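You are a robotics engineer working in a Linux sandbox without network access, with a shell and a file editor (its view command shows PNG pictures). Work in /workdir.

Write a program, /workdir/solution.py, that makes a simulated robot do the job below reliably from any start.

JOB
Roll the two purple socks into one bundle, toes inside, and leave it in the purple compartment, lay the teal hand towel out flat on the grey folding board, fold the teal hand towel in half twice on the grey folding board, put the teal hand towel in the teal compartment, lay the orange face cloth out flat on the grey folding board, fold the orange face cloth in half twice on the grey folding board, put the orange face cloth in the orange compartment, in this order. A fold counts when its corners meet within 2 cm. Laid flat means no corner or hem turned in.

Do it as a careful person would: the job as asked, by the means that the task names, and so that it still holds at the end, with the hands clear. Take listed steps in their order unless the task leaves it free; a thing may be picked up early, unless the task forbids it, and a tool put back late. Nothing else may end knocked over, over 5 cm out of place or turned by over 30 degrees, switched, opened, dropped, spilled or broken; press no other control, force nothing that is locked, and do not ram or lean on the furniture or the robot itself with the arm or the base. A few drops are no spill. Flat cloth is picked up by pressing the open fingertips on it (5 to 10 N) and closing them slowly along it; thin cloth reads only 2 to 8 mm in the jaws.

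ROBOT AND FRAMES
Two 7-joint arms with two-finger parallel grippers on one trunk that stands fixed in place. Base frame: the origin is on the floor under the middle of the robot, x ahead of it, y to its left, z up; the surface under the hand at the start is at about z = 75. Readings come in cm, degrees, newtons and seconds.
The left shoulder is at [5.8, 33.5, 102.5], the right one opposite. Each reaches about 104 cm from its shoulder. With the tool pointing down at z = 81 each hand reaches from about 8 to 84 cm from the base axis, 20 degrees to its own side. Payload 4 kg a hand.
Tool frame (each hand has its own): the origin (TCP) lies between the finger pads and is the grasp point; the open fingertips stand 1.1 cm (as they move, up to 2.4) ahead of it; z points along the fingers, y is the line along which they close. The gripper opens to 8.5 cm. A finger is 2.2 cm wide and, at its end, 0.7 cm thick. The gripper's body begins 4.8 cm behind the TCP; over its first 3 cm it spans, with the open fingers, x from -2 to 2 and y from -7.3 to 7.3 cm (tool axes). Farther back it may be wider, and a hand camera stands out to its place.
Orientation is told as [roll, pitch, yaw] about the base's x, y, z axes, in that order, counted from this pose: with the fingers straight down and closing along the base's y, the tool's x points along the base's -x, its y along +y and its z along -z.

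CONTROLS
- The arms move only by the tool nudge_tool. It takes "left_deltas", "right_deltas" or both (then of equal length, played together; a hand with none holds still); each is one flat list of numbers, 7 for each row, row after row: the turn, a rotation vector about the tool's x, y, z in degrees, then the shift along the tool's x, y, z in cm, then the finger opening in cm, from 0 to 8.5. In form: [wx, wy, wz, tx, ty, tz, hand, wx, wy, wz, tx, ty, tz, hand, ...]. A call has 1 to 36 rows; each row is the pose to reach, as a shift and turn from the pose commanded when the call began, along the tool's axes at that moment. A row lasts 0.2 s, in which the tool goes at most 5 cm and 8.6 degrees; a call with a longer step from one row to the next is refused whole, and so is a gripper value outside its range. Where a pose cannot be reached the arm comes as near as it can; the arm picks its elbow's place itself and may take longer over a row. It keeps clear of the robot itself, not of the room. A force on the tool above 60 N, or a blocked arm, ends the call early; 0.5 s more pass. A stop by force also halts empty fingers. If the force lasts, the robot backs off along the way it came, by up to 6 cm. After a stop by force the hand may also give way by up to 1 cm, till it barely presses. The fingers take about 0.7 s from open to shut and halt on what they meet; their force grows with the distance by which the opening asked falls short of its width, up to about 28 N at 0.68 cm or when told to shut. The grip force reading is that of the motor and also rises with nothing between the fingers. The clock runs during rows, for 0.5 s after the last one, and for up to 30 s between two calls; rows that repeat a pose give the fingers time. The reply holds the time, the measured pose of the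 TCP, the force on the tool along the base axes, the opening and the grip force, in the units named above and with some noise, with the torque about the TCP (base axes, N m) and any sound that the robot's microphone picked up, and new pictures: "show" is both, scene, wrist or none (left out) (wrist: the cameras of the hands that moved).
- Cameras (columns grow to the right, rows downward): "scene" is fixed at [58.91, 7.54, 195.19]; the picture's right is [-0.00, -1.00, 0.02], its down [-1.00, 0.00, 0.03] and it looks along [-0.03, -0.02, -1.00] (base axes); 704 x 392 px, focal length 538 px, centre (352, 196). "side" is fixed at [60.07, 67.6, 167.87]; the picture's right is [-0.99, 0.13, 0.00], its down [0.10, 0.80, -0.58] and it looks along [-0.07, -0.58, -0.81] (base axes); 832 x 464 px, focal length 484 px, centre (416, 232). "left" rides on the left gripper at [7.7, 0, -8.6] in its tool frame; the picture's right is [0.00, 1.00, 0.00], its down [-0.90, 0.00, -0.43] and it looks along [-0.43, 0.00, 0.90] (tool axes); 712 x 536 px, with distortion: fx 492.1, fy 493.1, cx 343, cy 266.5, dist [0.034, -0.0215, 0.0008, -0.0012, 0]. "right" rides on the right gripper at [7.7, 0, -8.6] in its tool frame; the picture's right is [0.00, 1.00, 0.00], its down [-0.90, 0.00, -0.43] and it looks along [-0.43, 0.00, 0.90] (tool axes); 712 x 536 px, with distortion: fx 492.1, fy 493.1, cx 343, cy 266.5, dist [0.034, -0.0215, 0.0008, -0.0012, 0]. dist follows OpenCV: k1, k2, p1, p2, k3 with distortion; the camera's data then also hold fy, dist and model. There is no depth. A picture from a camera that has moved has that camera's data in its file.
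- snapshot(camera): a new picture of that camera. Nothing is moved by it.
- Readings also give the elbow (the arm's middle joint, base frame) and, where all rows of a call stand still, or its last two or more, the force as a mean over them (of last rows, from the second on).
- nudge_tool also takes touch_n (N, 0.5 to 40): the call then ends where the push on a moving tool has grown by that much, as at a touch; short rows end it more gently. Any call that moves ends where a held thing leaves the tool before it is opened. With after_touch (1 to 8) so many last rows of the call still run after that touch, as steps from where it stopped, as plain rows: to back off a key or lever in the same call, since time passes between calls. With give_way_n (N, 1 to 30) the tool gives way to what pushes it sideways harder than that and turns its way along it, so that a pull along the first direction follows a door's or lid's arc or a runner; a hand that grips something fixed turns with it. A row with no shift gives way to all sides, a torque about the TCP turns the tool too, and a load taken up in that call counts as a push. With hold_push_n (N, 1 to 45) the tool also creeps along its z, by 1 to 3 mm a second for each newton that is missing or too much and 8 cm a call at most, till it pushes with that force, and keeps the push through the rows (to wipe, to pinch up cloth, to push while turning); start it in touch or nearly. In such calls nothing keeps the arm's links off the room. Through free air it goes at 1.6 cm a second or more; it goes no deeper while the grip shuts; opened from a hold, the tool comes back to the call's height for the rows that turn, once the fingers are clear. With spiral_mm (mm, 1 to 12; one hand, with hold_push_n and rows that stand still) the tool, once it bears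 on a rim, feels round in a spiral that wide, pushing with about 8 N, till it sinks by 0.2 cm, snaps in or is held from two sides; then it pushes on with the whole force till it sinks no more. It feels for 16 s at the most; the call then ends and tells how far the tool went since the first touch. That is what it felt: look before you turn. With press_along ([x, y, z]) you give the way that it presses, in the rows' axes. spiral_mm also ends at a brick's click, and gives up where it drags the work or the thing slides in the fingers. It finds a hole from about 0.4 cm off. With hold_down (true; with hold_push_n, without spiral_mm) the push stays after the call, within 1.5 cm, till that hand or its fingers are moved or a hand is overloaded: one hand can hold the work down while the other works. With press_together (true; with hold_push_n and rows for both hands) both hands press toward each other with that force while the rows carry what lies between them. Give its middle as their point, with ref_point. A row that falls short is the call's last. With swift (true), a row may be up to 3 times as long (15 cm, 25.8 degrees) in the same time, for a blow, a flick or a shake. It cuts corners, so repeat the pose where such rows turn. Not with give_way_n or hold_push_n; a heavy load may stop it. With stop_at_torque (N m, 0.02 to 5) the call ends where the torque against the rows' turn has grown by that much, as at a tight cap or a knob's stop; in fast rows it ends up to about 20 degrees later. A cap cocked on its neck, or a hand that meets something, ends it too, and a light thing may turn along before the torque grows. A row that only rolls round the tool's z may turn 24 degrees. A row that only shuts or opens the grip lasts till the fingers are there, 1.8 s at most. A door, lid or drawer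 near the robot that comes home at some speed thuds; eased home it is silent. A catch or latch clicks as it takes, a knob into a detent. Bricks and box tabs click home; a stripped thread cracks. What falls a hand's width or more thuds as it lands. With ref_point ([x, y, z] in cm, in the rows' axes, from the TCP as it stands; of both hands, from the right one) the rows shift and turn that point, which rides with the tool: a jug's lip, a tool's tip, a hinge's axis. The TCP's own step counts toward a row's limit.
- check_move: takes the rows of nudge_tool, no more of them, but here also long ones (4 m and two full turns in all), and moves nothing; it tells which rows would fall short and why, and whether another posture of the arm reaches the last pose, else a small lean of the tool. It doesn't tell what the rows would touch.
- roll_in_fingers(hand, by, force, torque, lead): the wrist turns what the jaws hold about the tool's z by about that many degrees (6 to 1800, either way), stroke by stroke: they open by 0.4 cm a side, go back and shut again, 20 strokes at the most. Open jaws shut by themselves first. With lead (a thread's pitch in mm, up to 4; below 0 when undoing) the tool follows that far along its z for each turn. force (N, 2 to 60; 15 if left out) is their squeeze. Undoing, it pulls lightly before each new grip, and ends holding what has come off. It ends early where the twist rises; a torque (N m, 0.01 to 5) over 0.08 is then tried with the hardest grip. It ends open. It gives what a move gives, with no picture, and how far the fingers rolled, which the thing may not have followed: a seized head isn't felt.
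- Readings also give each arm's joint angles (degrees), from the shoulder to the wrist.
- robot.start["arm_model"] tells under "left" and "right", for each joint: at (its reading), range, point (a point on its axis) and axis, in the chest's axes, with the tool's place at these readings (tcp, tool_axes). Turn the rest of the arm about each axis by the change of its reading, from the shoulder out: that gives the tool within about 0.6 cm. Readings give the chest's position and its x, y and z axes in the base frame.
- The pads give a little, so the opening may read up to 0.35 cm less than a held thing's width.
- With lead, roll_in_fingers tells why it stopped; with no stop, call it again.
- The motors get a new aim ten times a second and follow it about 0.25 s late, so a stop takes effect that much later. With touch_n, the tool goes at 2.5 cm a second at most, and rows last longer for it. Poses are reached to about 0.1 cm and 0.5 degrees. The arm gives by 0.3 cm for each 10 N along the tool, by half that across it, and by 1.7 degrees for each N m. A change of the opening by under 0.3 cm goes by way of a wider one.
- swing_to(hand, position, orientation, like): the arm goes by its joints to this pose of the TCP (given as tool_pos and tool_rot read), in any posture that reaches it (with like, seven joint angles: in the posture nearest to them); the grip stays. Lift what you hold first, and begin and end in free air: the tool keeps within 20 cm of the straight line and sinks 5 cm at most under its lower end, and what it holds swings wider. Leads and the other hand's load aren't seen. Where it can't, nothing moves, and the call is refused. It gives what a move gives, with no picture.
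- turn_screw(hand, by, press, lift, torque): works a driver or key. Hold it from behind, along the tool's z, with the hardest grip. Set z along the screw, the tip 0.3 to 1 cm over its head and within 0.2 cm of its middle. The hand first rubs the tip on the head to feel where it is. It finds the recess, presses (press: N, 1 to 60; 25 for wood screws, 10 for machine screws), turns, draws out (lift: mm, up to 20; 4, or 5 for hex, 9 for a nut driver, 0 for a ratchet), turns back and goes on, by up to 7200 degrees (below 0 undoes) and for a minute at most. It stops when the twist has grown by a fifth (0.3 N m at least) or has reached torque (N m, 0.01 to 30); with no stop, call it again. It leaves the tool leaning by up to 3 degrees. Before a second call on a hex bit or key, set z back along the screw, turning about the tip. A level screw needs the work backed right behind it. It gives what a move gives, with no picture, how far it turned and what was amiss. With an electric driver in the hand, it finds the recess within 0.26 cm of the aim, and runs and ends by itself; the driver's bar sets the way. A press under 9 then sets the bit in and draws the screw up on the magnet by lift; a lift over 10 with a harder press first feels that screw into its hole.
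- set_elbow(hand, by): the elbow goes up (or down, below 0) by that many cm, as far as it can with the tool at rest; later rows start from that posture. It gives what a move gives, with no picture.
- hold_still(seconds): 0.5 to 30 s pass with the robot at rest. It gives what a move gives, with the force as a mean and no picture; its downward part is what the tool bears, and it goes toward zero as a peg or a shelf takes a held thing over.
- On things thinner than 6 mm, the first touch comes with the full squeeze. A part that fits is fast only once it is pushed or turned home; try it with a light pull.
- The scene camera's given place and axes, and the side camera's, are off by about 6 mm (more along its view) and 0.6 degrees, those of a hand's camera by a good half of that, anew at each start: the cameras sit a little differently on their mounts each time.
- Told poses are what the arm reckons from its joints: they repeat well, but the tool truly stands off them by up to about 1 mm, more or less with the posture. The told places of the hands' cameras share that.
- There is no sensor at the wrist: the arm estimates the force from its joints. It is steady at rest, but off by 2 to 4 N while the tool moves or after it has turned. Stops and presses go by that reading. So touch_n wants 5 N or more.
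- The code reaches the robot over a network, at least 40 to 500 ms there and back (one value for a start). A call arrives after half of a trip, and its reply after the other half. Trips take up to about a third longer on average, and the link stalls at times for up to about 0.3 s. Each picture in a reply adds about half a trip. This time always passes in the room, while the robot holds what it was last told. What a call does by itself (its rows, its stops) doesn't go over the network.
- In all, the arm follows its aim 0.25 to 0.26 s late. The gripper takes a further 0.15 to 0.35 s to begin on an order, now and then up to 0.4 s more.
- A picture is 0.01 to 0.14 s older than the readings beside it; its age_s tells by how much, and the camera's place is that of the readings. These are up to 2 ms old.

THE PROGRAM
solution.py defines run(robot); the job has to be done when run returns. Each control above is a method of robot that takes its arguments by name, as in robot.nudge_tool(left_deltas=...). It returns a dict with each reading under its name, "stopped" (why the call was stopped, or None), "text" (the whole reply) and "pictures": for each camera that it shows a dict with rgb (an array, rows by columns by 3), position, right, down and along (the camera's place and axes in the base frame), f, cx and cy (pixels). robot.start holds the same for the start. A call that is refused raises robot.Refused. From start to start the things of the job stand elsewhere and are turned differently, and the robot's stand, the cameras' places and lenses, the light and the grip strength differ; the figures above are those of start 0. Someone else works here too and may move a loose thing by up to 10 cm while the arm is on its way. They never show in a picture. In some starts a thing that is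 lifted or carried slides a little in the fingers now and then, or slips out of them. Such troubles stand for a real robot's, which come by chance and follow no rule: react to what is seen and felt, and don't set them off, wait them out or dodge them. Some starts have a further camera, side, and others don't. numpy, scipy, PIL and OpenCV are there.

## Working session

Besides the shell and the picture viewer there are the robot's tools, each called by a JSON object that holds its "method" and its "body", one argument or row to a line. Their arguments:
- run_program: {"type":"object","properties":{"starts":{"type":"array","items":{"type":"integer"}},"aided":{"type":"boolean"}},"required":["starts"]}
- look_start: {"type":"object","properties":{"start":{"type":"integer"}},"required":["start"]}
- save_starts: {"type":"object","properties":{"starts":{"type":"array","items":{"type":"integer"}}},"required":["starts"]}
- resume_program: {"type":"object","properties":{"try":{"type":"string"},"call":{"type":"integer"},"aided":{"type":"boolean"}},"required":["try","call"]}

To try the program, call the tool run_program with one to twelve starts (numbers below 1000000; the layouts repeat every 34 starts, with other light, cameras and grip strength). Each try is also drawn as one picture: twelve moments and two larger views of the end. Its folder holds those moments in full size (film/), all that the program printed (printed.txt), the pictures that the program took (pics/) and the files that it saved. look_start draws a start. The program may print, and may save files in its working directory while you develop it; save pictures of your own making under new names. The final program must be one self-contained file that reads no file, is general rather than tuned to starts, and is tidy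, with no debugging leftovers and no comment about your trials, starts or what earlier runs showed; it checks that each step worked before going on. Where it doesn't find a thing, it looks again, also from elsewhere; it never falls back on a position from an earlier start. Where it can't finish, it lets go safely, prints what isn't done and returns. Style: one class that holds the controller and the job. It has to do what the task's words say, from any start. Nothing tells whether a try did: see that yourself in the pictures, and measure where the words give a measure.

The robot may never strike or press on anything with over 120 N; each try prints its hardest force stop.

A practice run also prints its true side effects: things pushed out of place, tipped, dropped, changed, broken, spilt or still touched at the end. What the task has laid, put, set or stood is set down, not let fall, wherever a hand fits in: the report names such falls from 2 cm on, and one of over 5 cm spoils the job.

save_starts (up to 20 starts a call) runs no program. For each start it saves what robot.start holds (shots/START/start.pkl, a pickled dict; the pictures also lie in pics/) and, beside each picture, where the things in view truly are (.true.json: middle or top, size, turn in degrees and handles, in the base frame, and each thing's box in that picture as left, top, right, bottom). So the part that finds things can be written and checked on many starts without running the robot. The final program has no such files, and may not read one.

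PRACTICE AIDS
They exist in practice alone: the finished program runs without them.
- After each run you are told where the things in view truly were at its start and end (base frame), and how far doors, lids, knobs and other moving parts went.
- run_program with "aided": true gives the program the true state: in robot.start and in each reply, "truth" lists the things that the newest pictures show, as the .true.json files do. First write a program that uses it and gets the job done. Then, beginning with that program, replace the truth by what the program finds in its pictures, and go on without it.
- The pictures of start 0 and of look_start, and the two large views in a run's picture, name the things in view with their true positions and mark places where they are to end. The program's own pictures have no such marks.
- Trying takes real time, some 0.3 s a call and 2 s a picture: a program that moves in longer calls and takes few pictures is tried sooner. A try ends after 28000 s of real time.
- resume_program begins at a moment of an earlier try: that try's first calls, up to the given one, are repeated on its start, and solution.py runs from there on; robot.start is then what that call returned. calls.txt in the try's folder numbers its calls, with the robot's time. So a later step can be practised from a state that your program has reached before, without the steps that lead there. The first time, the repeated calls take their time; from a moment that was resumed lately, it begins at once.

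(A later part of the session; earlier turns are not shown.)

```bash
cd /workdir/dev; cat e_cloth.py dev.py e5.py build.sh
```

```text
    # Cloths

    def cloth(self, colour):
        """The mask of the cloth where it lies on the board, or None."""
        parts = blobs(self.coloured(colour) & AT_BOARD, 40)
        return parts[0] if parts else None

    @staticmethod
    def corners(rim):
        """The pointed places of an outline, each with its edges' directions and how much it looks like a cloth's own corner."""
        count, found = len(rim), []
        ahead, behind = np.roll(rim, -22, 0) - rim, np.roll(rim, 22, 0) - rim
        angles = np.degrees(np.arctan2(np.cross(ahead, behind)[:, 2], (ahead * behind).sum(1))) % 360
        for i in np.flatnonzero((angles == ndimage.minimum_filter1d(angles, 31, mode='wrap')) & (angles < 140)):
            edges = [unit(rim[(i + s * 32) % count] - rim[(i + s * 8) % count]) for s in (1, -1)]
            opening = np.degrees(np.arccos(np.clip(edges[0] @ edges[1], -1, 1)))
            near = [rim[(i + s * 5) % count] - rim[i] for s in (1, -1)]
            point = np.degrees(np.arccos(np.clip(unit(near[0]) @ unit(near[1]), -1, 1)))
            found.append({'index': i, 'place': rim[i], 'edges': edges, 'inward': unit(edges[0] + edges[1]),
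                          'merit': np.exp(-((opening - 88) / 22) ** 2) * np.exp(-(max(point - 105, 0) / 25) ** 2)})
        return found

    def fetch(self, colour):
        """Lift the cloth out of the tray by a corner and trail it onto the board."""
        for attempt in range(5):
            place = self.find_heap(colour)
            if place is None:
                continue
            hand = self.nearer_hand(place)
            self.look_at(hand, place + vec(0, 6 * SIDE[hand], 0), 0.5, 34)
            shown = self.coloured(colour)
            parts = [m for m in blobs(shown, 40) if length(GRID[m].mean(0) - place) < 15]
            if not parts:
                continue
            points = GRID[morph(parts[0], cv2.MORPH_ERODE, 2.6 + 0.5 * attempt)]
            if not len(points):
                continue
            spot = points[np.argmax(points @ way(heading(-at(np.sign(points.mean(0)), 0))))]
            if self.pinch({hand: (at(spot, FLOOR + 0.6), attitude(90 * SIDE[hand]), 4.0, 0 * UP)}, (colour, shown)):
                self.trail(hand, colour)
                return
            self.let_go([hand])
        raise GaveUp(f'the {colour} cloth could not be picked up')

    def find_heap(self, colour):
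        """Roughly where a cloth lies away from the board and the compartments."""
        sorter = np.mean(list(self.bins.values()), (0, 1))
        elsewhere = np.linalg.norm(GRID - sorter, axis=-1) > 27
        hand = self.nearer_hand(-sorter)
        self.look_at(hand, vec(0, 41 * SIDE[hand], 0), 0.5, 40)
        parts = blobs(self.coloured(colour) & elsewhere, 40)
        return GRID[parts[0]].mean(0) if parts else None

    def trail(self, hand, colour):
        """Let the cloth hang from one hand, then lay it across the board, low end first."""
        hang, side, u = np.hypot(*CLOTH_SIZE[colour]) - 5, SIDE[hand], self.middle[0]
        axes, start = attitude(90 * side, 20, -90 * side), self.tip(hand)
        end = min(hang / 2 - 2, 17.0)
        path = [at(start, 18), vec(u, start[1], hang), vec(u, (end - hang + 5) * side, hang + 1)]
        laying = [vec(u, (end - hang + 7) * side, hang - 6), vec(u, (end - 6) * side, 7), vec(u, end * side, 1.2)]
        self.move({hand: [self.fit(hand, p, axes) for p in path] + [(), ()] + [self.fit(hand, p, axes) for p in laying]})
        self.let_go([hand], 4.0)

    def pick_pair(self, colour, mask):
        """Two places by which to hang the cloth: the ends of a free edge if one shows, else the best two corners."""
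        rim = outline(mask)
        corners = [c for c in self.corners(rim) if abs(c['place'][0]) < MAT[0] + 2.5]
        best, sizes = (0.0, None), CLOTH_SIZE[colour]
        for one in corners:
            for other in corners:
                chord = other['place'] - one['place']
                span, along = length(chord), unit(chord)
                if span < 19:
                    continue
                score = 1 + one['merit'] + other['merit'] + span / 100
                arc = np.roll(rim, -one['index'], 0)[:(other['index'] - one['index']) % len(rim)]
                bulge = np.abs(np.cross(arc - one['place'], along)[:, 2]).max()
                size = min(sizes, key=lambda s: abs(span - s + 0.7))
                edge = -4 < span - size < 1.5 and bulge < 2.5
                if edge:
                    score += (1.5 if size == sizes[0] else 0.7) * min(one['merit'], other['merit']) ** 0.5 - 0.1 * bulge
                    score += 0.15 * along[1] ** 2 - 0.15 * along[1]
                if score > best[0]:
                    best = score, (one, other, edge)
        return best[1]

    def edge_grip(self, hand, point, inward, yaw, way_of, sideways=None):
        """A grip with one finger off the cloth's edge at point and the other on the cloth."""
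        depth, spare, cant, drift = (way_of[k] for k in ('depth', 'spare', 'cant', 'drift'))
        axes = tilt(heading(inward), cant) @ attitude(yaw, 0 if sideways is None else 12, 0 if sideways is None else heading(sideways))
        return at(point + (depth - spare) / 2 * inward, 0.25), axes, depth + spare, drift * (depth + spare) / 2 * inward

    def spread(self, colour, mask):
        """Hang the cloth taut between both hands and lay it down like a curtain."""
        pair = self.pick_pair(colour, mask)
        if pair is None:
            return False
        one, other, edge = pair
        long, short = CLOTH_SIZE[colour]
        inward = np.cross(UP, unit(other['place'] - one['place']))
        held = dict(zip(HANDS, sorted((one, other), key=lambda c: -c['place'][1])))
        line = heading(held['left']['place'] - held['right']['place'])
        way_of, grips = self.P['lay'], {}
        for h, corner in held.items():
            yaw, along = line - 90 + 90 * SIDE[h], -SIDE[h] * way(line)
            if edge and area(mask) > 0.56 * long * short:
                grips[h] = self.edge_grip(h, corner['place'] + 1.5 * along, inward, yaw, way_of, along)
            else:
                grips[h] = at(corner['place'] + 3.2 * corner['inward'], 0.5), attitude(yaw, 12, heading(along)), 4.0, 0 * UP
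        if not self.pinch(grips, (colour, self.coloured(colour))):
            self.let_go(HANDS)
            return False

        def between(centre, line, span):
            return {h: self.fit(h, centre + SIDE[h] * span / 2 * way(line), attitude(line - 90 + 90 * SIDE[h], 15, line + 90 + 90 * SIDE[h]))
                    for h in HANDS}

        def carry(*stations, **options):
            poses = [between(*station) for station in stations]
            return self.move({h: [pose[h] for pose in poses] + [()] for h in HANDS}, **options)

        centre, span = (self.tip('left') + self.tip('right')) / 2, max(length(self.tip('left') - self.tip('right')) - 1.5, 17)
        v = np.clip(self.middle[1], long / 2 - 20, 20 - long / 2)
        high = vec(self.middle[0] + 4, v, short + 5)
        carry((at(centre, 8), line, span), ((at(centre, 8) + high) / 2, (line + 90) / 2, span), (high, 90, span))
        most = np.hypot(long, short)
        self.move({h: [(self.pos(h) + vec(0, SIDE[h] * (most - span) / 2, 0),)] for h in HANDS}, step=0.5, touch_n=5, retries=0)
        span = min(length(self.tip('left') - self.tip('right')) - 1.0, 40)
        self.note('span', span)
        if span < short < long:
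            course, line, depth, end = 270, 0, long - 3, vec(self.middle[0], -long / 2 + 3, 0)
            carry((vec(self.middle[0], 6, depth), 45, span))
        else:
            course, line, depth, end = 180, 90, short - 3, vec(self.middle[0] - short / 2 + 3, v, 0)
        back = -way(course)
        profile = ((depth + 2, depth + 6), (depth + 1.5, depth + 2), (10, 9), (2.5, 2.8), (0, way_of['height']))
        carry(*[(end + s * back + z * UP, line, span) for s, z in profile], step=3)
        self.let_go(HANDS, 3.5, -1.75 * way_of['shift'] * back, -way_of['sweep'] * back)
        return True

    def lies_flat(self, colour, mask):
        """Whether the cloth shows whole, square to the board with its long side across, and all on the board."""
        long, short = CLOTH_SIZE[colour]
        corners = box(mask)
        sides = np.linalg.norm(corners - np.roll(corners, -1, 0), axis=1)
        self.note('sides', sides, area(mask), corners[:, :2].ravel())
        return (area(mask) > 0.94 * long * short and np.abs(sides - (long, short, long, short)).max() < 1.8
                and abs(wrap(heading(corners[0] - corners[1]) - 90)) < 15
                and (np.abs(corners[:, :2]) < np.add(MAT, 1.2)).all())

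    def flatten(self, colour):
        """Spread the cloth until it lies flat; gives its corners."""
        for _ in range(9):
            self.look(0.5)
            mask = self.cloth(colour)
            if mask is None:
                self.fetch(colour)
            elif self.lies_flat(colour, mask):
                return box(mask)
            elif self.pick_pair(colour, mask) is None:
                self.shake_out(colour, mask)
            else:
                self.spread(colour, mask)
        raise GaveUp(f'the {colour} cloth could not be laid flat')

    def shake_out(self, colour, mask):
        """Lift the cloth by one corner and trail it anew."""
        corner = max(self.corners(outline(mask)), key=lambda c: c['merit'] + 0.02 * c['place'][1])
        spot = corner['place'] + 3.6 * corner['inward']
        hand = self.nearer_hand(spot, 0 * UP)
        other = HANDS[hand == 'left']
        self.travel({other: self.park(other)})
        if self.pinch({hand: (at(spot, 0.6), attitude(90 * SIDE[hand]), 4.0, 0 * UP)}):
            self.trail(hand, colour)
        else:
            self.let_go([hand])

    def turn_over(self, grips, goals, way_of):
        """Carry the held edges in an arc to their goals and let them lie down."""
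        paths = {}
        for h, goal in goals.items():
            start = at(self.tip(h), 0)
            course = unit(goal - start)
            rise = length(goal - start) / 2
            axes = tilt(heading(course), -way_of['cant']) @ grips[h][1]
            paths[h] = [self.fit(h, start + f * (goal - start) + (z * rise + f * way_of['height']) * UP, axes)
                        for f, z in ((0.08, 0.3), (0.3, 0.72), (0.55, 0.82), (0.8, 0.52), (0.95, 0.16), (1, 0))] + [()]
        self.move(paths, step=2.5, show='wrist')
        self.note('put')
        self.let_go(list(goals), way_of['open'], way_of['open'] / 2 * way_of['shift'] * course, way_of['sweep'] * course)

    def fold_first(self, colour, corners):
        """Bring the two far corners onto the near ones."""
        way_of, grips, goals = self.P['first'], {}, {}
        for h, (far, near, far_other, near_other) in zip(HANDS, (corners[[3, 0, 2, 1]], corners[[2, 1, 3, 0]])):
            inward, along = unit(near - far), unit(far_other - far)
            grips[h] = self.edge_grip(h, far + 1.5 * along, inward, wrap(heading(inward) - 180) + 90 * SIDE[h], way_of, along)
            goals[h] = near + 1.5 * unit(near_other - near) - (way_of['depth'] + way_of['short']) * inward
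        if not self.pinch(grips, (colour, self.coloured(colour))):
            self.let_go(HANDS)
            return False
        self.note('pinched')
        self.turn_over(grips, goals, way_of)
        return True

    def fold_second(self, colour, corners):
        """Bring the right end of the halved cloth onto its left end."""
        way_of = self.P['second']
        start = corners[1] + way_of['aside'] * unit(corners[2] - corners[1])
        goal = corners[0] + way_of['aside'] * unit(corners[3] - corners[0])
        inward = unit(goal - start)
        hand = self.nearer_hand(start, goal + vec(0, 8, 0))
        other = HANDS[hand == 'left']
        grips = {hand: self.edge_grip(hand, start, inward, self.wrist_yaw(hand, heading(inward) + 90, 180), way_of)}
        shown = self.coloured(colour)
        self.travel({other: self.park(other)})
        if not self.pinch(grips, (colour, shown)):
            self.let_go([hand])
            return False
        self.note('pinched')
        self.turn_over(grips, {hand: goal - (way_of['depth'] + way_of['short']) * inward}, way_of)
        return True

    def stow_cloth(self, colour, corners):
        """Take the folded cloth by its spine, which holds all layers, and lay it in its compartment."""
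        way_of = self.P['stow']
        spine, free = corners[1:3].mean(0), corners[[0, 3]].mean(0)
        inward, size = unit(free - spine), length(free - spine)
        goal = self.bins[colour].mean(0)
        hand = self.nearer_hand(spine, goal)
        other = HANDS[hand == 'left']
        yaw = self.wrist_yaw(hand, heading(inward) + 90, 180)
        shown = self.coloured(colour)
        self.travel({other: self.park(other)})
        if not self.pinch({hand: self.edge_grip(hand, spine, inward, yaw, way_of)}, (colour, shown)):
            self.let_go([hand])
            return False
        self.note('pinched')
        back, hang, start = vec(0, 1, 0), size - 2, at(self.tip(hand), 0)
        axes = attitude(yaw + wrap(90 - heading(inward)), way_of['lean'], 90)
        end = goal - (size / 2 - way_of['short']) * back
        lifting = [start + 0.15 * hang * inward + 0.5 * hang * UP, start + 0.6 * hang * inward + (hang + 4) * UP]
        laying = [end + s * back + (z + FLOOR) * UP for s, z in
                  ((hang + 1, hang + 5), (hang - 1, hang), (hang / 2, hang / 2 + 1), (1.5, 3.0), (0, way_of['height']))]
        self.move({hand: [self.fit(hand, p, axes) for p in lifting + laying[:1]] + [(), ()]}, step=3, show='wrist')
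        self.note('hanging')
        self.move({hand: [self.fit(hand, p, axes) for p in laying[1:]] + [()]}, step=2, show='wrist')
        self.note('put')
        self.let_go([hand], 4.0, 0.7 * back)
        self.look_at(hand, goal + vec(0, 7 * SIDE[hand], 0), 0.5, 34)
        return True


import time, json, traceback
NAMES = {'teal': 'teal hand towel', 'orange': 'orange face cloth', 'purple': 'purple sock'}
class Dev(Job):
    def __init__(s, robot):
        s.t0 = time.time(); s.f = open('log.txt', 'w'); s.j = open('data.jsonl', 'w'); s.k = 0; s.n = 0; s.tr = {}; s.what = 'purple'; s.fresh = False; s.stage = ''
        super().__init__(robot)
        s.keep(robot.start)
    def keep(s, r):
        new = {}
        for t in r.get('truth') or []:
            new.setdefault(t['name'] + ('T' if 'top' in t else ''), []).append(t)
        s.tr.update(new)
    def L(s, p): return (np.array(p, float) - s.origin) @ s.axes
    def true(s): return [dict(c=np.round(s.L(t['own_corners']), 2).tolist(), open=t['lies_open'], top=round(t['top_z'] - s.origin[2], 2)) for t in s.tr.get(NAMES[s.what], [])]
    def log(s, *a):
        with np.printoptions(precision=1, suppress=True, linewidth=250):
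            print('[%5.1f %4d #%d]' % (s.state['clock'], time.time() - s.t0, s.n), *a, file=s.f, flush=True)
    def record(s, tag, **kw):
        T = s.true(); print(json.dumps(dict(tag=tag, stage=s.stage, what=s.what, k=s.k, n=s.n, true=T, P=getattr(s, 'P', None), **kw), default=lambda x: np.asarray(x).tolist()), file=s.j, flush=True)
        for t in T: s.log('TRUE', tag, 'd%d' % s.k, np.round(t['c'], 1).tolist(), 'open', t['open'], 'top %.1f' % t['top'])
    def note(s, tag, *a):
        s.log('NOTE', tag, *a)
        if tag in ('put', 'pinched', 'hanging'):
            for c, p in s.state['pictures'].items(): s.save(s.stage + tag + '_' + c, p['rgb'])
            s.record(tag, tips={h: s.tip(h) for h in HANDS}, opening={h: s.state[h + '_opening'] for h in HANDS})
    def call(s, name, **args):
        r = super().call(name, **args); s.n += 1; s.keep(r)
        hs = [h for h in HANDS if h + '_deltas' in args or args.get('hand') == h]
        o = [' .', name[:5], ','.join(k for k in args if not k.endswith('deltas'))]
        for h in hs:
            o += [len(args.get(h + '_deltas', [])) // 7, h[0], s.pos(h), 'F', np.round(r[h + '_force']).astype(int), 'o%.2f' % r[h + '_opening'], 'j', ','.join('%d' % j for j in r[h + '_joint angles'])]
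        s.log(*o)
        for l in r['text'].split('\n'):
            if l and not l.startswith(('left_', 'right_', 'clock', 'chest', 'left joints', 'right joints', 'taken')): s.log('   !', l[:170])
        return r
    def save(s, tag, rgb, ext='jpg'):
        s.k += 1; cv2.imwrite('d%03d_%s.%s' % (s.k, tag, ext), np.ascontiguousarray(rgb[:, :, ::-1]))
    def save_plan(s, tag, v=0):
        j = int(np.clip((64 - v - 27) / CELL, 0, 1280 - 540))
        s.save(s.stage + tag, (np.clip(np.exp(s.plan) * 128, 1, 255) * s.seen[..., None]).astype('u1')[:, j:j + 540], 'png'); s.record(tag, col=j)
    def look(s, *a, **k): super().look(*a, **k); s.save_plan('look')
    def look_at(s, hand, target, *a, **k): super().look_at(hand, target, *a, **k); s.save_plan('at', target[1])
    def moved(s, *a):
        m = super().moved(*a)
        if m: s.log('MOVED'); s.save_plan('moved', s.tip(a[0][0])[1])
        return m
    def pinch(s, *a, **k):
        ok = super().pinch(*a, **k)
        if not ok:
            s.log('PINCH FAILED')
            for c, p in s.state['pictures'].items(): s.save('failed_' + c, p['rgb'])
        return ok
    def pick_pair(s, colour, mask):
        p = super().pick_pair(colour, mask)
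        if p: s.log('pair', p[0]['place'][:2], '%.2f' % p[0]['merit'], p[1]['place'][:2], '%.2f' % p[1]['merit'], p[2])
        return p
    def survey(s):
        super().survey()
        b = s.tr.get('grey folding boardT', [None])[0]
        s.log('SURVEY score %.2f' % s.spot_score, 'fit', np.round(s.fitted.x, 2).tolist(), 'rms %.3f' % np.sqrt(np.mean(s.fitted.fun[12:] ** 2)), len(s.fitted.fun))
        if b: s.log('BOARD ERR', np.round(s.L(b['top']), 2).tolist(), round(wrap(b['yaw'] + 90 - heading(s.axes[:, 0])), 2))
    def find_sorter(s):
        super().find_sorter()
        for c, k in s.bins.items(): s.log('BIN', c, k.mean(0)[:2], k[:, :2].ravel())
    def clear(s):
        s.pinch({'left': (vec(1, 8, .3), attitude(0), 4, 0 * UP), 'right': (vec(4, -12, .3), attitude(0), 4, 0 * UP)})
        s.move({'left': [(vec(-4, 14, 30), attitude(20, 10, 0)), (vec(-4, 66, 30), attitude(60, 20, 45)), (None, None, 5), (), ()], 'right': [(vec(-6, -18, 26), attitude(0, 10, 0)), (vec(-12, -70, 26), attitude(-30)), (None, None, 5), (), ()]})
def which(robot):
    p = robot.start['pictures']['scene']['position']
    return min(CAMS, key=lambda k: np.linalg.norm(np.array(CAMS[k]) - p))
CAMS = {0: [58.91, 7.54, 195.19], 1: [55.82, -31.45, 192.8], 2: [39.09, -46.18, 222.6], 3: [61.05, -46.15, 187.5], 4: [55.55, 46.87, 230.53], 5: [63.85, -41.0, 190.01], 6: [8.88, 6.23, 188.16], 7: [54.25, -35.21, 188.43], 8: [47.7, -18.76, 195.17], 9: [61.13, -40.83, 186.87], 10: [60.12, -13.32, 194.99], 11: [75.28, -19.56, 193.16], 12: [73.87, 4.64, 194.5], 13: [54.73, 26.82, 189.78], 14: [38.81, -23.01, 229.0], 15: [50.32, -9.65, 195.33], 16: [70.06, 2.36, 194.45], 17: [61.21, -31.82, 192.68], 18: [52.72, -21.5, 192.46], 19: [67.09, 17.11, 194.41], 20: [72.2, -16.71, 194.56], 21: [64.45, -13.59, 194.65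], 22: [66.38, -19.48, 193.63], 23: [51.28, -26.39, 193.77], 24: [67.56, -8.75, 194.18], 25: [34.59, -54.6, 220.79], 26: [60.72, -14.72, 195.3], 27: [71.96, 12.32, 193.18], 28: [66.97, -23.37, 192.13], 29: [66.58, -43.33, 187.8], 30: [44.41, -35.15, 191.76], 31: [61.8, -24.4, 193.36], 32: [72.75, -38.15, 187.64], 33: [64.19, 38.13, 188.78], 34: [62.42, -20.98, 193.98], 35: [52.81, -33.07, 192.23], 36: [57.34, 37.19, 187.64], 37: [59.86, -45.98, 224.86], 38: [50.87, 54.94, 194.68], 39: [72.99, -46.18, 187.23]}

def draw(rng):
    c = lambda *a: a[rng.integers(len(a))]
    def one(): return dict(depth=c(2.4, 3.1), spare=0.8, cant=c(0, 5), drift=c(1, 1, .4), height=c(.8, 1.6), shift=c(0, 1), sweep=c(0, 2), open=3.5, short=0.0)
    lay = one(); lay['height'] -= .3
    return dict(lay=lay, first=one(),
                second=dict(depth=c(3.2, 4.4), spare=1.0, cant=c(0, 9), drift=c(1, .4), height=c(1.6, 2.6), shift=c(0, 1), sweep=c(0, 2), open=4.5, short=0.0, aside=c(4.0, 5.8)),
                stow=dict(depth=c(2.5, 3.8), spare=1.0, cant=c(0, 12), drift=c(0, .5), height=c(.6, 1.5), lean=c(0, 20), short=2.0))
def cycle(s, colour, rng, times, limit):
    s.what = colour; s.P = draw(rng); s.stage = 'fetch'; s.fetch(colour)
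    for i in range(times):
        s.stage = 'flat'; K = s.flatten(colour); s.log('P', s.P)
        s.stage = 'f1'
        if s.fold_first(colour, K):
            s.look(0.9); K = box(s.cloth(colour)); s.log('box', K[:, :2].ravel()); s.stage = 'f2'
            if s.fold_second(colour, K):
                s.look(1.2); K = box(s.cloth(colour)); s.log('box', K[:, :2].ravel())
                if i == times - 1 or s.state['clock'] > limit:
                    s.stage = 'stow'; s.stow_cloth(colour, K); return
        s.P = draw(rng)
def run(robot):
    s = Dev(robot); k = which(robot); rng = np.random.default_rng(k + 500)
    try:
        s.survey(); s.find_sorter()
        if k in (1, 19, 23):
            s.stage = 'socks'; s.stow_socks(*s.roll_socks(*s.stack_socks())); cycle(s, 'teal' if k != 23 else 'orange', rng, 1, 0)
        else:
            s.clear(); cycle(s, 'teal' if k in (5, 7, 8, 10, 18) else 'orange', rng, 3, 260)
    except Exception: s.log(traceback.format_exc())
#!/bin/bash
cd /workdir/dev; cat a_head.py b_arm.py c_see.py d_socks.py e_cloth.py $( [ -f f_job.py ] && echo f_job.py ) dev.py $1 > ../solution.py
```

```bash
cd /workdir; ls runs | tail -30; cat dev/sheet.py dev/mont.py; nproc; free -g; for k in 18 9 23 30; do echo "== $k"; grep -n -B1 '   !' runs/007_start$k/log.txt | cut -c1-260 | head -40; done
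```

```text
003_start16
004_start16
004_start3
004_start6
004_start9
005_start14
005_start24
005_start3
005_start6
005_start9
006_start0
006_start16
006_start24
006_start29
006_start3
006_start30
007_start1
007_start10
007_start11
007_start18
007_start19
007_start2
007_start23
007_start30
007_start5
007_start7
007_start8
007_start9
"""contact sheet of the plans of runs, one row per run: sheet.py PATTERN WIDTH COLS dirs..."""
import sys,glob,cv2,numpy as np,json,re
pat,w,cols=sys.argv[1],int(sys.argv[2]),int(sys.argv[3]); rows=[]
for d in sys.argv[4:]:
    R={r['k']:r for r in map(json.loads,open(d+'/data.jsonl')) if 'col' in r}; row=[]
    for f in sorted(glob.glob(d+'/d[0-9]*')):
        if not re.search(pat,f.split('/')[-1]): continue
        im=cv2.imread(f); k=int(f.split('/')[-1][1:4])
        if k in R and f.endswith('png'):
            for t in R[k]['true']:
                for i,c in enumerate(t['c']): cv2.circle(im,(int((64-c[1])*10-R[k]['col']),int((24-c[0])*10)),max(4,1100//w),[(0,0,255),(0,255,0),(255,0,0),(255,0,255)][i],-1)
        im=cv2.resize(im,(w,w*25//27),interpolation=cv2.INTER_AREA); cv2.putText(im,d.split('start')[-1]+':'+f.split('/')[-1][1:-4],(2,11),0,.38,(0,255,255),1); row.append(im)
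    while len(row)%cols: row.append(row[0]*0)
    rows+=[np.hstack(row[i:i+cols]) for i in range(0,len(row),cols)]
cv2.imwrite('/workdir/pics/m.jpg',np.vstack(rows),[1,90])
import sys,cv2,numpy as np,glob,os
def mont(files,out,cols=3,w=470):
    ims=[]
    for f in files:
        im=cv2.imread(f); h=int(w*0.753)
        s=min(w/im.shape[1],h/im.shape[0]); r=cv2.resize(im,None,fx=s,fy=s,interpolation=cv2.INTER_AREA)
        c=np.zeros((h,w,3),np.uint8); c[:r.shape[0],:r.shape[1]]=r[:h,:w]
        cv2.putText(c,os.path.basename(f)[:-4],(4,16),0,0.55,(0,255,255),2); ims.append(c)
    while len(ims)%cols: ims.append(ims[0]*0)
    cv2.imwrite(out,np.vstack([np.hstack(ims[i:i+cols]) for i in range(0,len(ims),cols)]),[cv2.IMWRITE_JPEG_QUALITY,90])
if __name__=='__main__':
    cols=int(sys.argv[1]); w=int(sys.argv[2])
    mont(sys.argv[3:],'/workdir/pics/m.jpg',cols,w)
2
               total        used        free      shared  buff/cache   available
Mem:               3           0           3           0           0           3
Swap:              0           0           0
== 18
4-[ 25.9   29 #4]  . nudge touch_n 21 l [-12.8  15.9   2.6] F [ 0 -1  1] o0.00 j 11,31,-3,124,3,24,72
5:[ 25.9   29 #4]    ! stopped in row 10 (left hand): the force on the tool changed by as much as was asked; the commanded pose now lies on the row's line, as far along as the tool got
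--
51-[129.9  387 #35]  . nudge  9 l [-1.1 17.6  7.7] F [-1 -1  5] o0.64 j -14,37,-19,101,-3,40,84 9 r [  2.4 -18.7   7.7] F [ 0 -1  5] o0.00 j 23,43,11,85,-28,52,98
52:[129.9  387 #35]    ! stopped in row 3 (right hand): the held thing left the tool; the commanded pose is now the measured one
--
56-[137.4  418 #38]  . nudge  19 l [15.9 20.7 29.8] F [-10   0   0] o0.64 j -11,45,-20,40,0,89,87 19 r [ 15.7 -20.6  29.5] F [-9 -3 -2] o0.00 j 15,46,15,37,-28,89,82
57:[137.4  418 #38]    ! stops so far: 1, the hardest at 60 N
58:[137.4  418 #38]    ! stopped in row 7 (right hand): the force on the tool passed its limit at 60 N (the readings are from after the stop); the commanded pose is now the measured one
59-[141.2  429 #39]  . nudge  7 l [15.6 20.8 35.3] F [-33   1 -15] o3.32 j -8,47,-19,24,0,102,85 7 r [ 15.1 -20.4  35.3] F [-29  -2 -17] o3.32 j 12,53,13,12,-30,107,73
60:[141.2  429 #39]    ! stops so far: 1, the hardest at 60 N
61-[144.4  434 #40]  . nudge swift,show 5 l [ 2.4 21.4 28.6] F [-1 -1  2] o8.52 j -26,32,-26,71,-11,82,95 5 r [  3.  -21.5  28. ] F [1 0 1] o8.52 j 15,28,11,75,-32,75,93
62:[144.4  434 #40]    ! stops so far: 1, the hardest at 60 N
63-[147.2  438 #41]  . swing hand,position,orientation,like 0 r [  2.  -21.3  27.9] F [ 1 -1  0] o8.52 j -9,31,-29,75,-10,70,77
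64:[147.2  438 #41]    ! stops so far: 1, the hardest at 60 N
65-[148.3  441 #42]  . nudge show 2 l [ 1.9 21.3 28. ] F [-2  0  2] o8.52 j -27,31,-26,74,-12,79,96 2 r [  2.1 -21.3  27.9] F [ 2 -2  0] o8.52 j -9,31,-29,75,-10,70,77
66:[148.3  441 #42]    ! stops so far: 1, the hardest at 60 N
--
71-[151.3  446 #43]  . nudge swift,show 7 l [11.2 21.9  9.7] F [ 0 -1  1] o3.96 j -13,52,-22,63,7,70,108 7 r [3.2 5.7 9.8] F [ 2 -1 -1] o4.00 j 36,55,-10,54,3,59,25
72:[151.3  446 #43]    ! stops so far: 1, the hardest at 60 N
73-[153.2  452 #44]  . nudge  4 l [11.1 21.9  3.2] F [-2 -1  5] o3.96 j -13,57,-22,66,8,62,108 4 r [3.4 5.7 3.1] F [0 1 1] o4.00 j 36,59,-10,57,4,52,25
74:[153.2  452 #44]    ! stops so far: 1, the hardest at 60 N
75-[163.2  509 #45]  . nudge hold_push_n,show 13 l [11.4 21.8  3.2] F [ 1 -1  7] o0.84 j -13,57,-21,66,8,62,108 13 r [3.6 6.1 2.9] F [2 0 7] o0.64 j 36,60,-10,57,4,51,24
76:[163.2  509 #45]    ! stops so far: 1, the hardest at 60 N
77-[166.0  522 #46]  . nudge  9 l [ 5.9  9.2 32.1] F [-1  0 -1] o0.72 j -3,34,-23,55,-1,88,75 9 r [ 6.1 -9.  31.9] F [ 0 -2  0] o0.32 j 18,44,-21,37,2,92,57
78:[166.0  522 #46]    ! stops so far: 1, the hardest at 60 N
79-[169.8  537 #47]  . nudge touch_n 31 l [ 5.9 15.8 32. ] F [-1 -2  1] o0.72 j -11,34,-22,57,-2,89,82 31 r [  6.1 -15.5  32. ] F [1 5 0] o0.32 j 10,39,-22,46,0,89,63
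80:[169.8  537 #47]    ! stops so far: 1, the hardest at 60 N
81:[169.8  537 #47]    ! stopped in row 16 (right hand): the force on the tool changed by as much as was asked; the commanded pose now lies on the row's line, as far along as the tool got
--
83-[174.3  559 #48]  . nudge  19 l [-7.6 15.3  4. ] F [ 1 -2  2] o0.72 j -15,37,-24,113,0,30,86 19 r [ -7.4 -15.4   3.8] F [1 4 1] o0.32 j 9,40,-22,105,1,28,62
84:[174.3  559 #48]    ! stops so far: 1, the hardest at 60 N
85-[176.9  568 #49]  . nudge  7 l [-7.6 15.3 10. ] F [0 0 1] o3.52 j -18,30,-26,110,-2,40,85 7 r [ -7.4 -15.4   9.8] F [2 0 0] o3.52 j 8,34,-24,103,0,37,61
86:[176.9  568 #49]    ! stops so far: 1, the hardest at 60 N
87-[179.1  572 #50]  . nudge swift,show 7 l [ 2.1 21.3 27.9] F [-1  0  2] o8.52 j -29,32,-31,73,-9,79,94 7 r [  2.  -21.1  27.9] F [0 2 0] o8.48 j -9,31,-31,74,-8,70,76
88:[179.1  572 #50]    ! stops so far: 1, the hardest at 60 N
--
93-[181.7  577 #51]  . nudge swift,show 7 l [-9.  14.9  9.8] F [0 0 2] o4.00 j -14,28,-25,113,0,38,79 7 r [ -8.7 -12.4   9.8] F [0 1 0] o4.04 j 14,35,-23,100,4,40,55
94:[181.7  577 #51]    ! stops so far: 1, the hardest at 60 N
95-[183.7  581 #52]  . nudge  4 l [-8.9 15.1  3.1] F [-1  0  2] o4.00 j -11,36,-21,117,1,26,80 4 r [ -8.7 -12.5   3.1] F [0 2 0] o4.04 j 16,42,-21,103,6,30,55
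== 9
3-[  8.6   10 #3]  . nudge touch_n 20 l [-12.8  15.9   2.6] F [ 0 -1  1] o0.00 j 32,33,15,120,-19,28,87
4:[  8.6   10 #3]    ! stopped in row 10 (left hand): the force on the tool changed by as much as was asked; the commanded pose now lies on the row's line, as far along as the tool got
--
30-[ 65.0  194 #20]  . nudge  22 l [0.1 9.2 8.8] F [ 2 -2  4] o0.00 j 5,42,-29,89,26,52,131 22 r [  1.9 -13.1   7.8] F [ 0 -1  5] o0.26 j 16,43,-16,83,15,51,142
31:[ 65.0  194 #20]    ! stopped in row 3 (left hand): the held thing left the tool; the commanded pose is now the measured one
--
51-[126.5  479 #34]  . nudge touch_n 19 l [ 6.   8.6 32.1] F [ 0  0 -1] o0.70 j 2,37,-24,51,0,88,68 19 r [  6.  -15.6  31.7] F [2 2 2] o0.35 j 18,34,11,54,-20,88,79
52:[126.5  479 #34]    ! stopped in row 8 (right hand): the force on the tool changed by as much as was asked; the commanded pose now lies on the row's line, as far along as the tool got
--
54-[128.6  488 #35]  . nudge  19 l [15.7  8.  30.2] F [-10   2   0] o0.67 j 3,45,-23,40,2,82,70 19 r [ 15.8 -14.8  30.1] F [-8  1  3] o0.35 j 14,44,8,40,-22,85,81
55:[128.6  488 #35]    ! stops so far: 1, the hardest at 60 N
56:[128.6  488 #35]    ! stopped in row 7 (left hand): the force on the tool passed its limit at 60 N (the readings are from after the stop); the commanded pose is now the measured one
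57-[130.7  497 #36]  . nudge  7 l [11.8  8.  36.1] F [ 0 -1 -1] o3.49 j 3,41,-24,37,1,90,69 7 r [ 12.  -14.9  36.1] F [1 3 2] o3.55 j 14,39,7,39,-21,91,78
58:[130.7  497 #36]    ! stops so far: 1, the hardest at 60 N
59-[133.0  502 #37]  . nudge swift,show 7 l [ 2.1 21.3 28. ] F [-1 -1  0] o8.51 j -23,31,-30,75,-10,76,89 7 r [  2.  -21.3  28.1] F [1 1 4] o8.51 j 5,27,5,76,-29,77,95
60:[133.0  502 #37]    ! stops so far: 1, the hardest at 60 N
--
65-[135.4  507 #38]  . nudge swift,show 7 l [12.4 14.8 12.5] F [-1 -1 -3] o3.97 j -2,50,-20,61,2,67,75 7 r [ 14.1 -13.5  12.6] F [-1  1  3] o5.89 j 17,54,9,50,-20,74,85
66:[135.4  507 #38]    ! stops so far: 2, the hardest at 60 N
67:[135.4  507 #38]    ! stopped in row 6 (right hand): the force on the tool passed its limit at 60 N (the readings are from after the stop); the commanded pose is now the measured one
68-[136.5  508 #39]  . nudge  1 l [12.4 14.9 15.3] F [ 0  1 -1] o3.97 j -2,49,-20,59,2,70,75
69:[136.5  508 #39]    ! stops so far: 2, the hardest at 60 N
70-[137.9  510 #40]  . swing hand,position,orientation,like 0 l [13.6 14.2 15. ] F [-2  1  0] o4.00 j 3,49,-10,57,-4,71,77
71:[137.9  510 #40]    ! stops so far: 2, the hardest at 60 N
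72-[139.3  512 #41]  . nudge  1 r [ 14.2 -13.6  15. ] F [2 2 4] o4.03 j 17,53,8,47,-20,78,84
73:[139.3  512 #41]    ! stops so far: 2, the hardest at 60 N
74-[140.5  514 #42]  . swing hand,position,orientation,like 0 r [ 14.6 -13.2  14.9] F [-32 -14  -6] o3.87 j 18,52,9,50,-20,74,83
75:[140.5  514 #42]    ! stops so far: 2, the hardest at 60 N
76-[141.8  517 #43]  . nudge show 3 l [13.7 14.2 11. ] F [-1  0 -3] o3.97 j 3,51,-10,60,-3,66,77 3 r [ 14.5 -12.6  14.5] F [1 3 2] o4.03 j 18,53,8,49,-19,74,84
77:[141.8  517 #43]    ! stops so far: 3, the hardest at 60 N
78:[141.8  517 #43]    ! stopped in row 3 (right hand): the force on the tool passed its limit at 60 N (the readings are from after the stop); the commanded pose is now the measured one
--
80-[145.1  520 #44]  . nudge  7 l [13.6 14.2 17.1] F [-2 -1 -2] o2.94 j 3,48,-10,54,-3,74,76 7 r [ 14.5 -12.6  20.7] F [-3  1  2] o3.04 j 17,52,8,39,-18,86,81
81:[145.1  520 #44]    ! stops so far: 3, the hardest at 60 N
82-[147.1  525 #45]  . nudge swift,show 5 l [ 2.1 21.3 27.9] F [-1 -1  0] o8.48 j -17,29,-19,75,-16,77,94 5 r [  2.1 -21.4  27.9] F [-1  2  2] o8.51 j 5,27,4,76,-28,77,95
83:[147.1  525 #45]    ! stops so far: 3, the hardest at 60 N
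--
88-[149.5  530 #46]  . nudge swift,show 7 l [12.6 14.7 12.2] F [-1 -1 -3] o4.00 j 1,50,-12,61,-4,67,79 7 r [ 14.3 -13.2  12.6] F [2 1 2] o4.00 j 17,54,8,49,-20,74,85
89:[149.5  530 #46]    ! stops so far: 4, the hardest at 60 N
90:[149.5  530 #46]    ! stopped in row 6 (right hand): the force on the tool passed its limit at 60 N (the readings are from after the stop); the commanded pose is now the measured one
== 23
3-[  8.1   11 #3]  . nudge touch_n 21 r [-12.8 -15.8   2.5] F [-1  0  1] o0.00 j 38,34,18,120,-21,28,86
4:[  8.1   11 #3]    ! stopped in row 11 (right hand): the force on the tool changed by as much as was asked; the commanded pose now lies on the row's line, as far along as the tool got
--
118-[282.6 1620 #94]  . nudge touch_n 19 l [ 6.  14.3 32.3] F [ 1 -3 -1] o0.69 j -4,38,-38,54,9,87,63 19 r [  6.  -11.5  32. ] F [1 3 2] o0.40 j -2,38,-36,53,7,87,64
119:[282.6 1620 #94]    ! stopped in row 10 (right hand): the force on the tool changed by as much as was asked; the commanded pose now lies on the row's line, as far along as the tool got
--
121-[284.7 1631 #95]  . nudge  19 l [15.9 14.9 30.2] F [-7  2 -2] o0.63 j -3,48,-36,39,9,84,68 19 r [ 15.8 -10.7  28.9] F [-6  0 -1] o0.40 j 2,49,-33,36,11,87,68
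122:[284.7 1631 #95]    ! stops so far: 1, the hardest at 60 N
123:[284.7 1631 #95]    ! stopped in row 7 (right hand): the force on the tool passed its limit at 60 N (the readings are from after the stop); the commanded pose is now the measured one
124-[288.9 1642 #96]  . nudge  7 l [15.6 14.6 35.5] F [-29   1 -16] o3.23 j 1,50,-35,23,9,98,67 7 r [ 15.4 -10.5  34.3] F [-29  -3 -12] o3.20 j 6,52,-32,19,11,100,68
125:[288.9 1642 #96]    ! stops so far: 1, the hardest at 60 N
126-[291.4 1647 #97]  . nudge swift,show 7 l [ 2.4 21.6 28.6] F [ 0  0 -2] o8.51 j -24,34,-43,73,-2,75,77 7 r [  2.6 -21.7  28.7] F [0 0 2] o8.51 j -27,34,-42,73,-2,76,82
127:[291.4 1647 #97]    ! stops so far: 1, the hardest at 60 N
128-[292.8 1649 #98]  . swing hand,position,orientation,like 0 r [  2.  -21.2  28. ] F [-1  0  2] o8.51 j -23,31,-35,76,-7,74,85
129:[292.8 1649 #98]    ! stops so far: 1, the hardest at 60 N
130-[293.9 1651 #99]  . nudge show 2 l [ 2.  21.2 27.9] F [1 0 0] o8.51 j -25,33,-43,77,-2,71,78 2 r [  2.  -21.3  27.9] F [ 1 -1  2] o8.51 j -24,31,-35,76,-8,73,85
131:[293.9 1651 #99]    ! stops so far: 1, the hardest at 60 N
--
136-[297.3 1656 #100]  . nudge swift,show 7 l [15.  20.5 12.4] F [-43  -3  10] o4.03 j -6,54,-32,58,16,67,79 7 r [14.1  3.8  9.7] F [1 0 2] o4.03 j 19,62,-19,41,7,70,52
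137:[297.3 1656 #100]    ! stops so far: 1, the hardest at 60 N
138-[298.4 1657 #101]  . nudge  1 l [14.8 20.5 12.7] F [-37   2  -2] o3.83 j -5,55,-31,55,15,71,79
139:[298.4 1657 #101]    ! stops so far: 1, the hardest at 60 N
140-[300.9 1659 #102]  . swing hand,position,orientation,like 0 l [14.6 20.3 13.1] F [-33   4 -13] o3.63 j 9,52,5,53,-17,75,95
141:[300.9 1659 #102]    ! stops so far: 1, the hardest at 60 N
142-[302.2 1662 #103]  . nudge show 2 l [14.4 20.5 13.1] F [-2 -1  0] o3.99 j 8,52,4,52,-16,76,97 2 r [14.3  3.8  9.7] F [1 2 0] o4.03 j 19,62,-19,40,7,71,52
143:[302.2 1662 #103]    ! stops so far: 2, the hardest at 60 N
144:[302.2 1662 #103]    ! stopped in row 2 (left hand): the arm was blocked (hand on something outside); the commanded pose is now the measured one
--
146-[305.6 1665 #104]  . nudge  7 l [14.4 20.5 19.3] F [-5 -1 -1] o3.00 j 7,51,4,43,-16,87,94 7 r [14.2  3.8 15.8] F [1 0 0] o3.04 j 20,60,-19,33,7,79,52
147:[305.6 1665 #104]    ! stops so far: 2, the hardest at 60 N
148-[308.6 1670 #105]  . nudge swift,show 7 l [ 2.2 21.3 27.9] F [1 0 0] o8.51 j 0,27,1,77,-26,77,96 7 r [  2.  -21.3  28.1] F [2 0 1] o8.48 j -23,31,-34,76,-8,74,85
149:[308.6 1670 #105]    ! stops so far: 2, the hardest at 60 N
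--
154-[311.3 1675 #106]  . nudge swift,show 7 l [15.1 20.3 12.7] F [-42  12   9] o3.99 j 8,49,5,60,-18,67,98 7 r [14.   3.8  9.9] F [1 0 2] o3.96 j 19,62,-18,41,7,70,52
155:[311.3 1675 #106]    ! stops so far: 2, the hardest at 60 N
156-[312.4 1676 #107]  . nudge  1 l [14.9 20.3 12.9] F [-38   9  -2] o3.83 j 8,50,5,57,-18,70,97
157:[312.4 1676 #107]    ! stops so far: 2, the hardest at 60 N
158-[313.4 1678 #108]  . swing hand,position,orientation,like 0 l [14.7 20.3 13.3] F [-35   6 -13] o3.63 j 8,51,5,54,-17,74,95
159:[313.4 1678 #108]    ! stops so far: 2, the hardest at 60 N
160-[314.7 1681 #109]  . nudge show 2 l [14.4 20.6 13.4] F [-2  0  0] o3.99 j 7,52,4,52,-16,77,96 2 r [14.3  3.8  9.7] F [-1 -1  1] o3.96 j 20,62,-18,40,7,71,52
== 30
7-[ 33.7   34 #7]  . nudge touch_n 21 r [-12.8   2.9   2.7] F [-1  0  3] o0.00 j 30,47,-19,89,20,46,31
8:[ 33.7   34 #7]    ! stopped in row 11 (right hand): the force on the tool changed by as much as was asked; the commanded pose now lies on the row's line, as far along as the tool got
--
50-[137.1  418 #34]  . nudge touch_n 19 l [ 5.8 16.4 32.2] F [ 0 -3  0] o0.56 j -6,48,-54,39,24,95,61 19 r [  6.1 -14.2  32. ] F [1 2 0] o0.32 j 4,43,-13,38,-6,95,75
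51:[137.1  418 #34]    ! stopped in row 15 (left hand): the force on the tool changed by as much as was asked; the commanded pose now lies on the row's line, as far along as the tool got
--
64-[168.7  544 #42]  . nudge touch_n 19 l [ 6.  11.5 32.1] F [ 0 -1  0] o0.56 j 1,50,-52,33,26,98,58 19 r [ 6.1 -9.5 32.2] F [0 2 1] o0.44 j 16,44,10,35,-22,98,77
65:[168.7  544 #42]    ! stopped in row 5 (right hand): the force on the tool changed by as much as was asked; the commanded pose now lies on the row's line, as far along as the tool got
--
78-[200.0  652 #50]  . nudge touch_n 18 l [ 6.1 12.4 32.1] F [ 0 -4  0] o0.48 j 0,50,-51,34,25,98,59 18 r [  5.9 -10.2  32.2] F [0 1 0] o0.28 j 15,43,8,37,-20,96,77
79:[200.0  652 #50]    ! stopped in row 6 (left hand): the force on the tool changed by as much as was asked; the commanded pose now lies on the row's line, as far along as the tool got
--
88-[216.6  691 #55]  . nudge  4 l [14.4 12.5  3.2] F [-1  0  1] o3.24 j 2,76,-45,29,29,81,66 4 r [ 15.4 -10.2   9.6] F [-11  -1  -1] o3.20 j 12,59,5,45,-22,68,85
89:[216.6  691 #55]    ! stops so far: 1, the hardest at 60 N
90:[216.6  691 #55]    ! stopped in row 4 (right hand): the force on the tool passed its limit at 60 N (the readings are from after the stop); the commanded pose is now the measured one
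--
92-[219.8  699 #56]  . nudge  7 l [14.4 12.5  9.1] F [-2  0 -3] o3.04 j 4,73,-44,23,27,89,67 7 r [ 15.3 -10.4  14.6] F [-7 -1 -2] o2.92 j 12,58,6,37,-21,78,82
93:[219.8  699 #56]    ! stops so far: 1, the hardest at 60 N
94-[222.3  703 #57]  . nudge swift,show 7 l [ 2.  21.2 28.1] F [-1  0  1] o8.48 j -26,45,-60,64,15,78,67 7 r [  2.3 -21.4  28.2] F [-1  1  0] o8.52 j -2,34,2,63,-27,84,97
95:[222.3  703 #57]    ! stops so far: 1, the hardest at 60 N
--
99-[225.7  709 #58]  . nudge swift,show 7 l [14.2 12.2  9.9] F [ 0 -2  0] o3.20 j 5,73,-44,21,26,90,68 7 r [ 14.5 -11.   10.3] F [-15  -4   7] o3.28 j 13,66,6,28,-18,85,78
100:[225.7  709 #58]    ! stops so far: 1, the hardest at 60 N
101-[227.8  712 #59]  . nudge  4 l [14.4 12.2  8.6] F [-2  0  2] o3.20 j 4,72,-43,25,25,86,67 4 r [ 14.5 -10.9   8.2] F [ 0 -1  0] o3.24 j 13,66,6,31,-18,82,79
102:[227.8  712 #59]    ! stops so far: 2, the hardest at 60 N
103:[227.8  712 #59]    ! stopped in row 3 (right hand): the force on the tool passed its limit at 60 N (the readings are from after the stop); the commanded pose is now the measured one
--
105-[231.0  716 #60]  . nudge  7 l [14.4 12.3 13.9] F [-4  2  0] o2.96 j 7,72,-42,13,25,97,69 7 r [ 14.5 -11.   14.1] F [-1  0  0] o3.04 j 12,66,6,21,-17,92,76
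106:[231.0  716 #60]    ! stops so far: 2, the hardest at 60 N
107-[234.4  722 #61]  . nudge swift,show 7 l [ 2.1 21.3 28.1] F [1 0 1] o8.52 j -25,44,-57,63,12,79,68 7 r [  2.  -21.4  27.8] F [-1  1  0] o8.52 j -4,34,-1,64,-25,83,96
108:[234.4  722 #61]    ! stops so far: 2, the hardest at 60 N
--
112-[237.5  728 #62]  . nudge swift,show 7 l [13.8 12.2  9.5] F [-1 -1 -1] o3.88 j 2,67,-41,37,26,78,64 7 r [ 13.9 -11.    9.6] F [-2 -1  0] o3.96 j 13,61,5,39,-16,76,80
113:[237.5  728 #62]    ! stops so far: 2, the hardest at 60 N
114-[239.9  731 #63]  . nudge  4 l [13.8 12.3  2.8] F [ 0 -1  0] o3.92 j 1,71,-41,42,29,70,63 4 r [ 13.8 -11.1   2.8] F [ 0 -2  1] o3.96 j 13,65,4,44,-17,68,82
115:[239.9  731 #63]    ! stops so far: 2, the hardest at 60 N
116-[243.5  744 #64]  . nudge hold_push_n,show 13 l [13.1 11.9  2.7] F [-1  0  7] o0.56 j 1,70,-41,45,29,68,62 13 r [ 13.1 -10.9   2.8] F [-5  0  6] o0.56 j 13,64,4,47,-17,66,82
117:[243.5  744 #64]    ! stops so far: 2, the hardest at 60 N
--
120-[247.8  764 #65]  . nudge show 15 l [-5.6 12.2  3.1] F [3 0 4] o0.56 j -5,50,-40,94,29,41,44 15 r [ -6.2 -10.4   3.1] F [2 0 4] o0.56 j 17,42,0,97,-19,38,86
```

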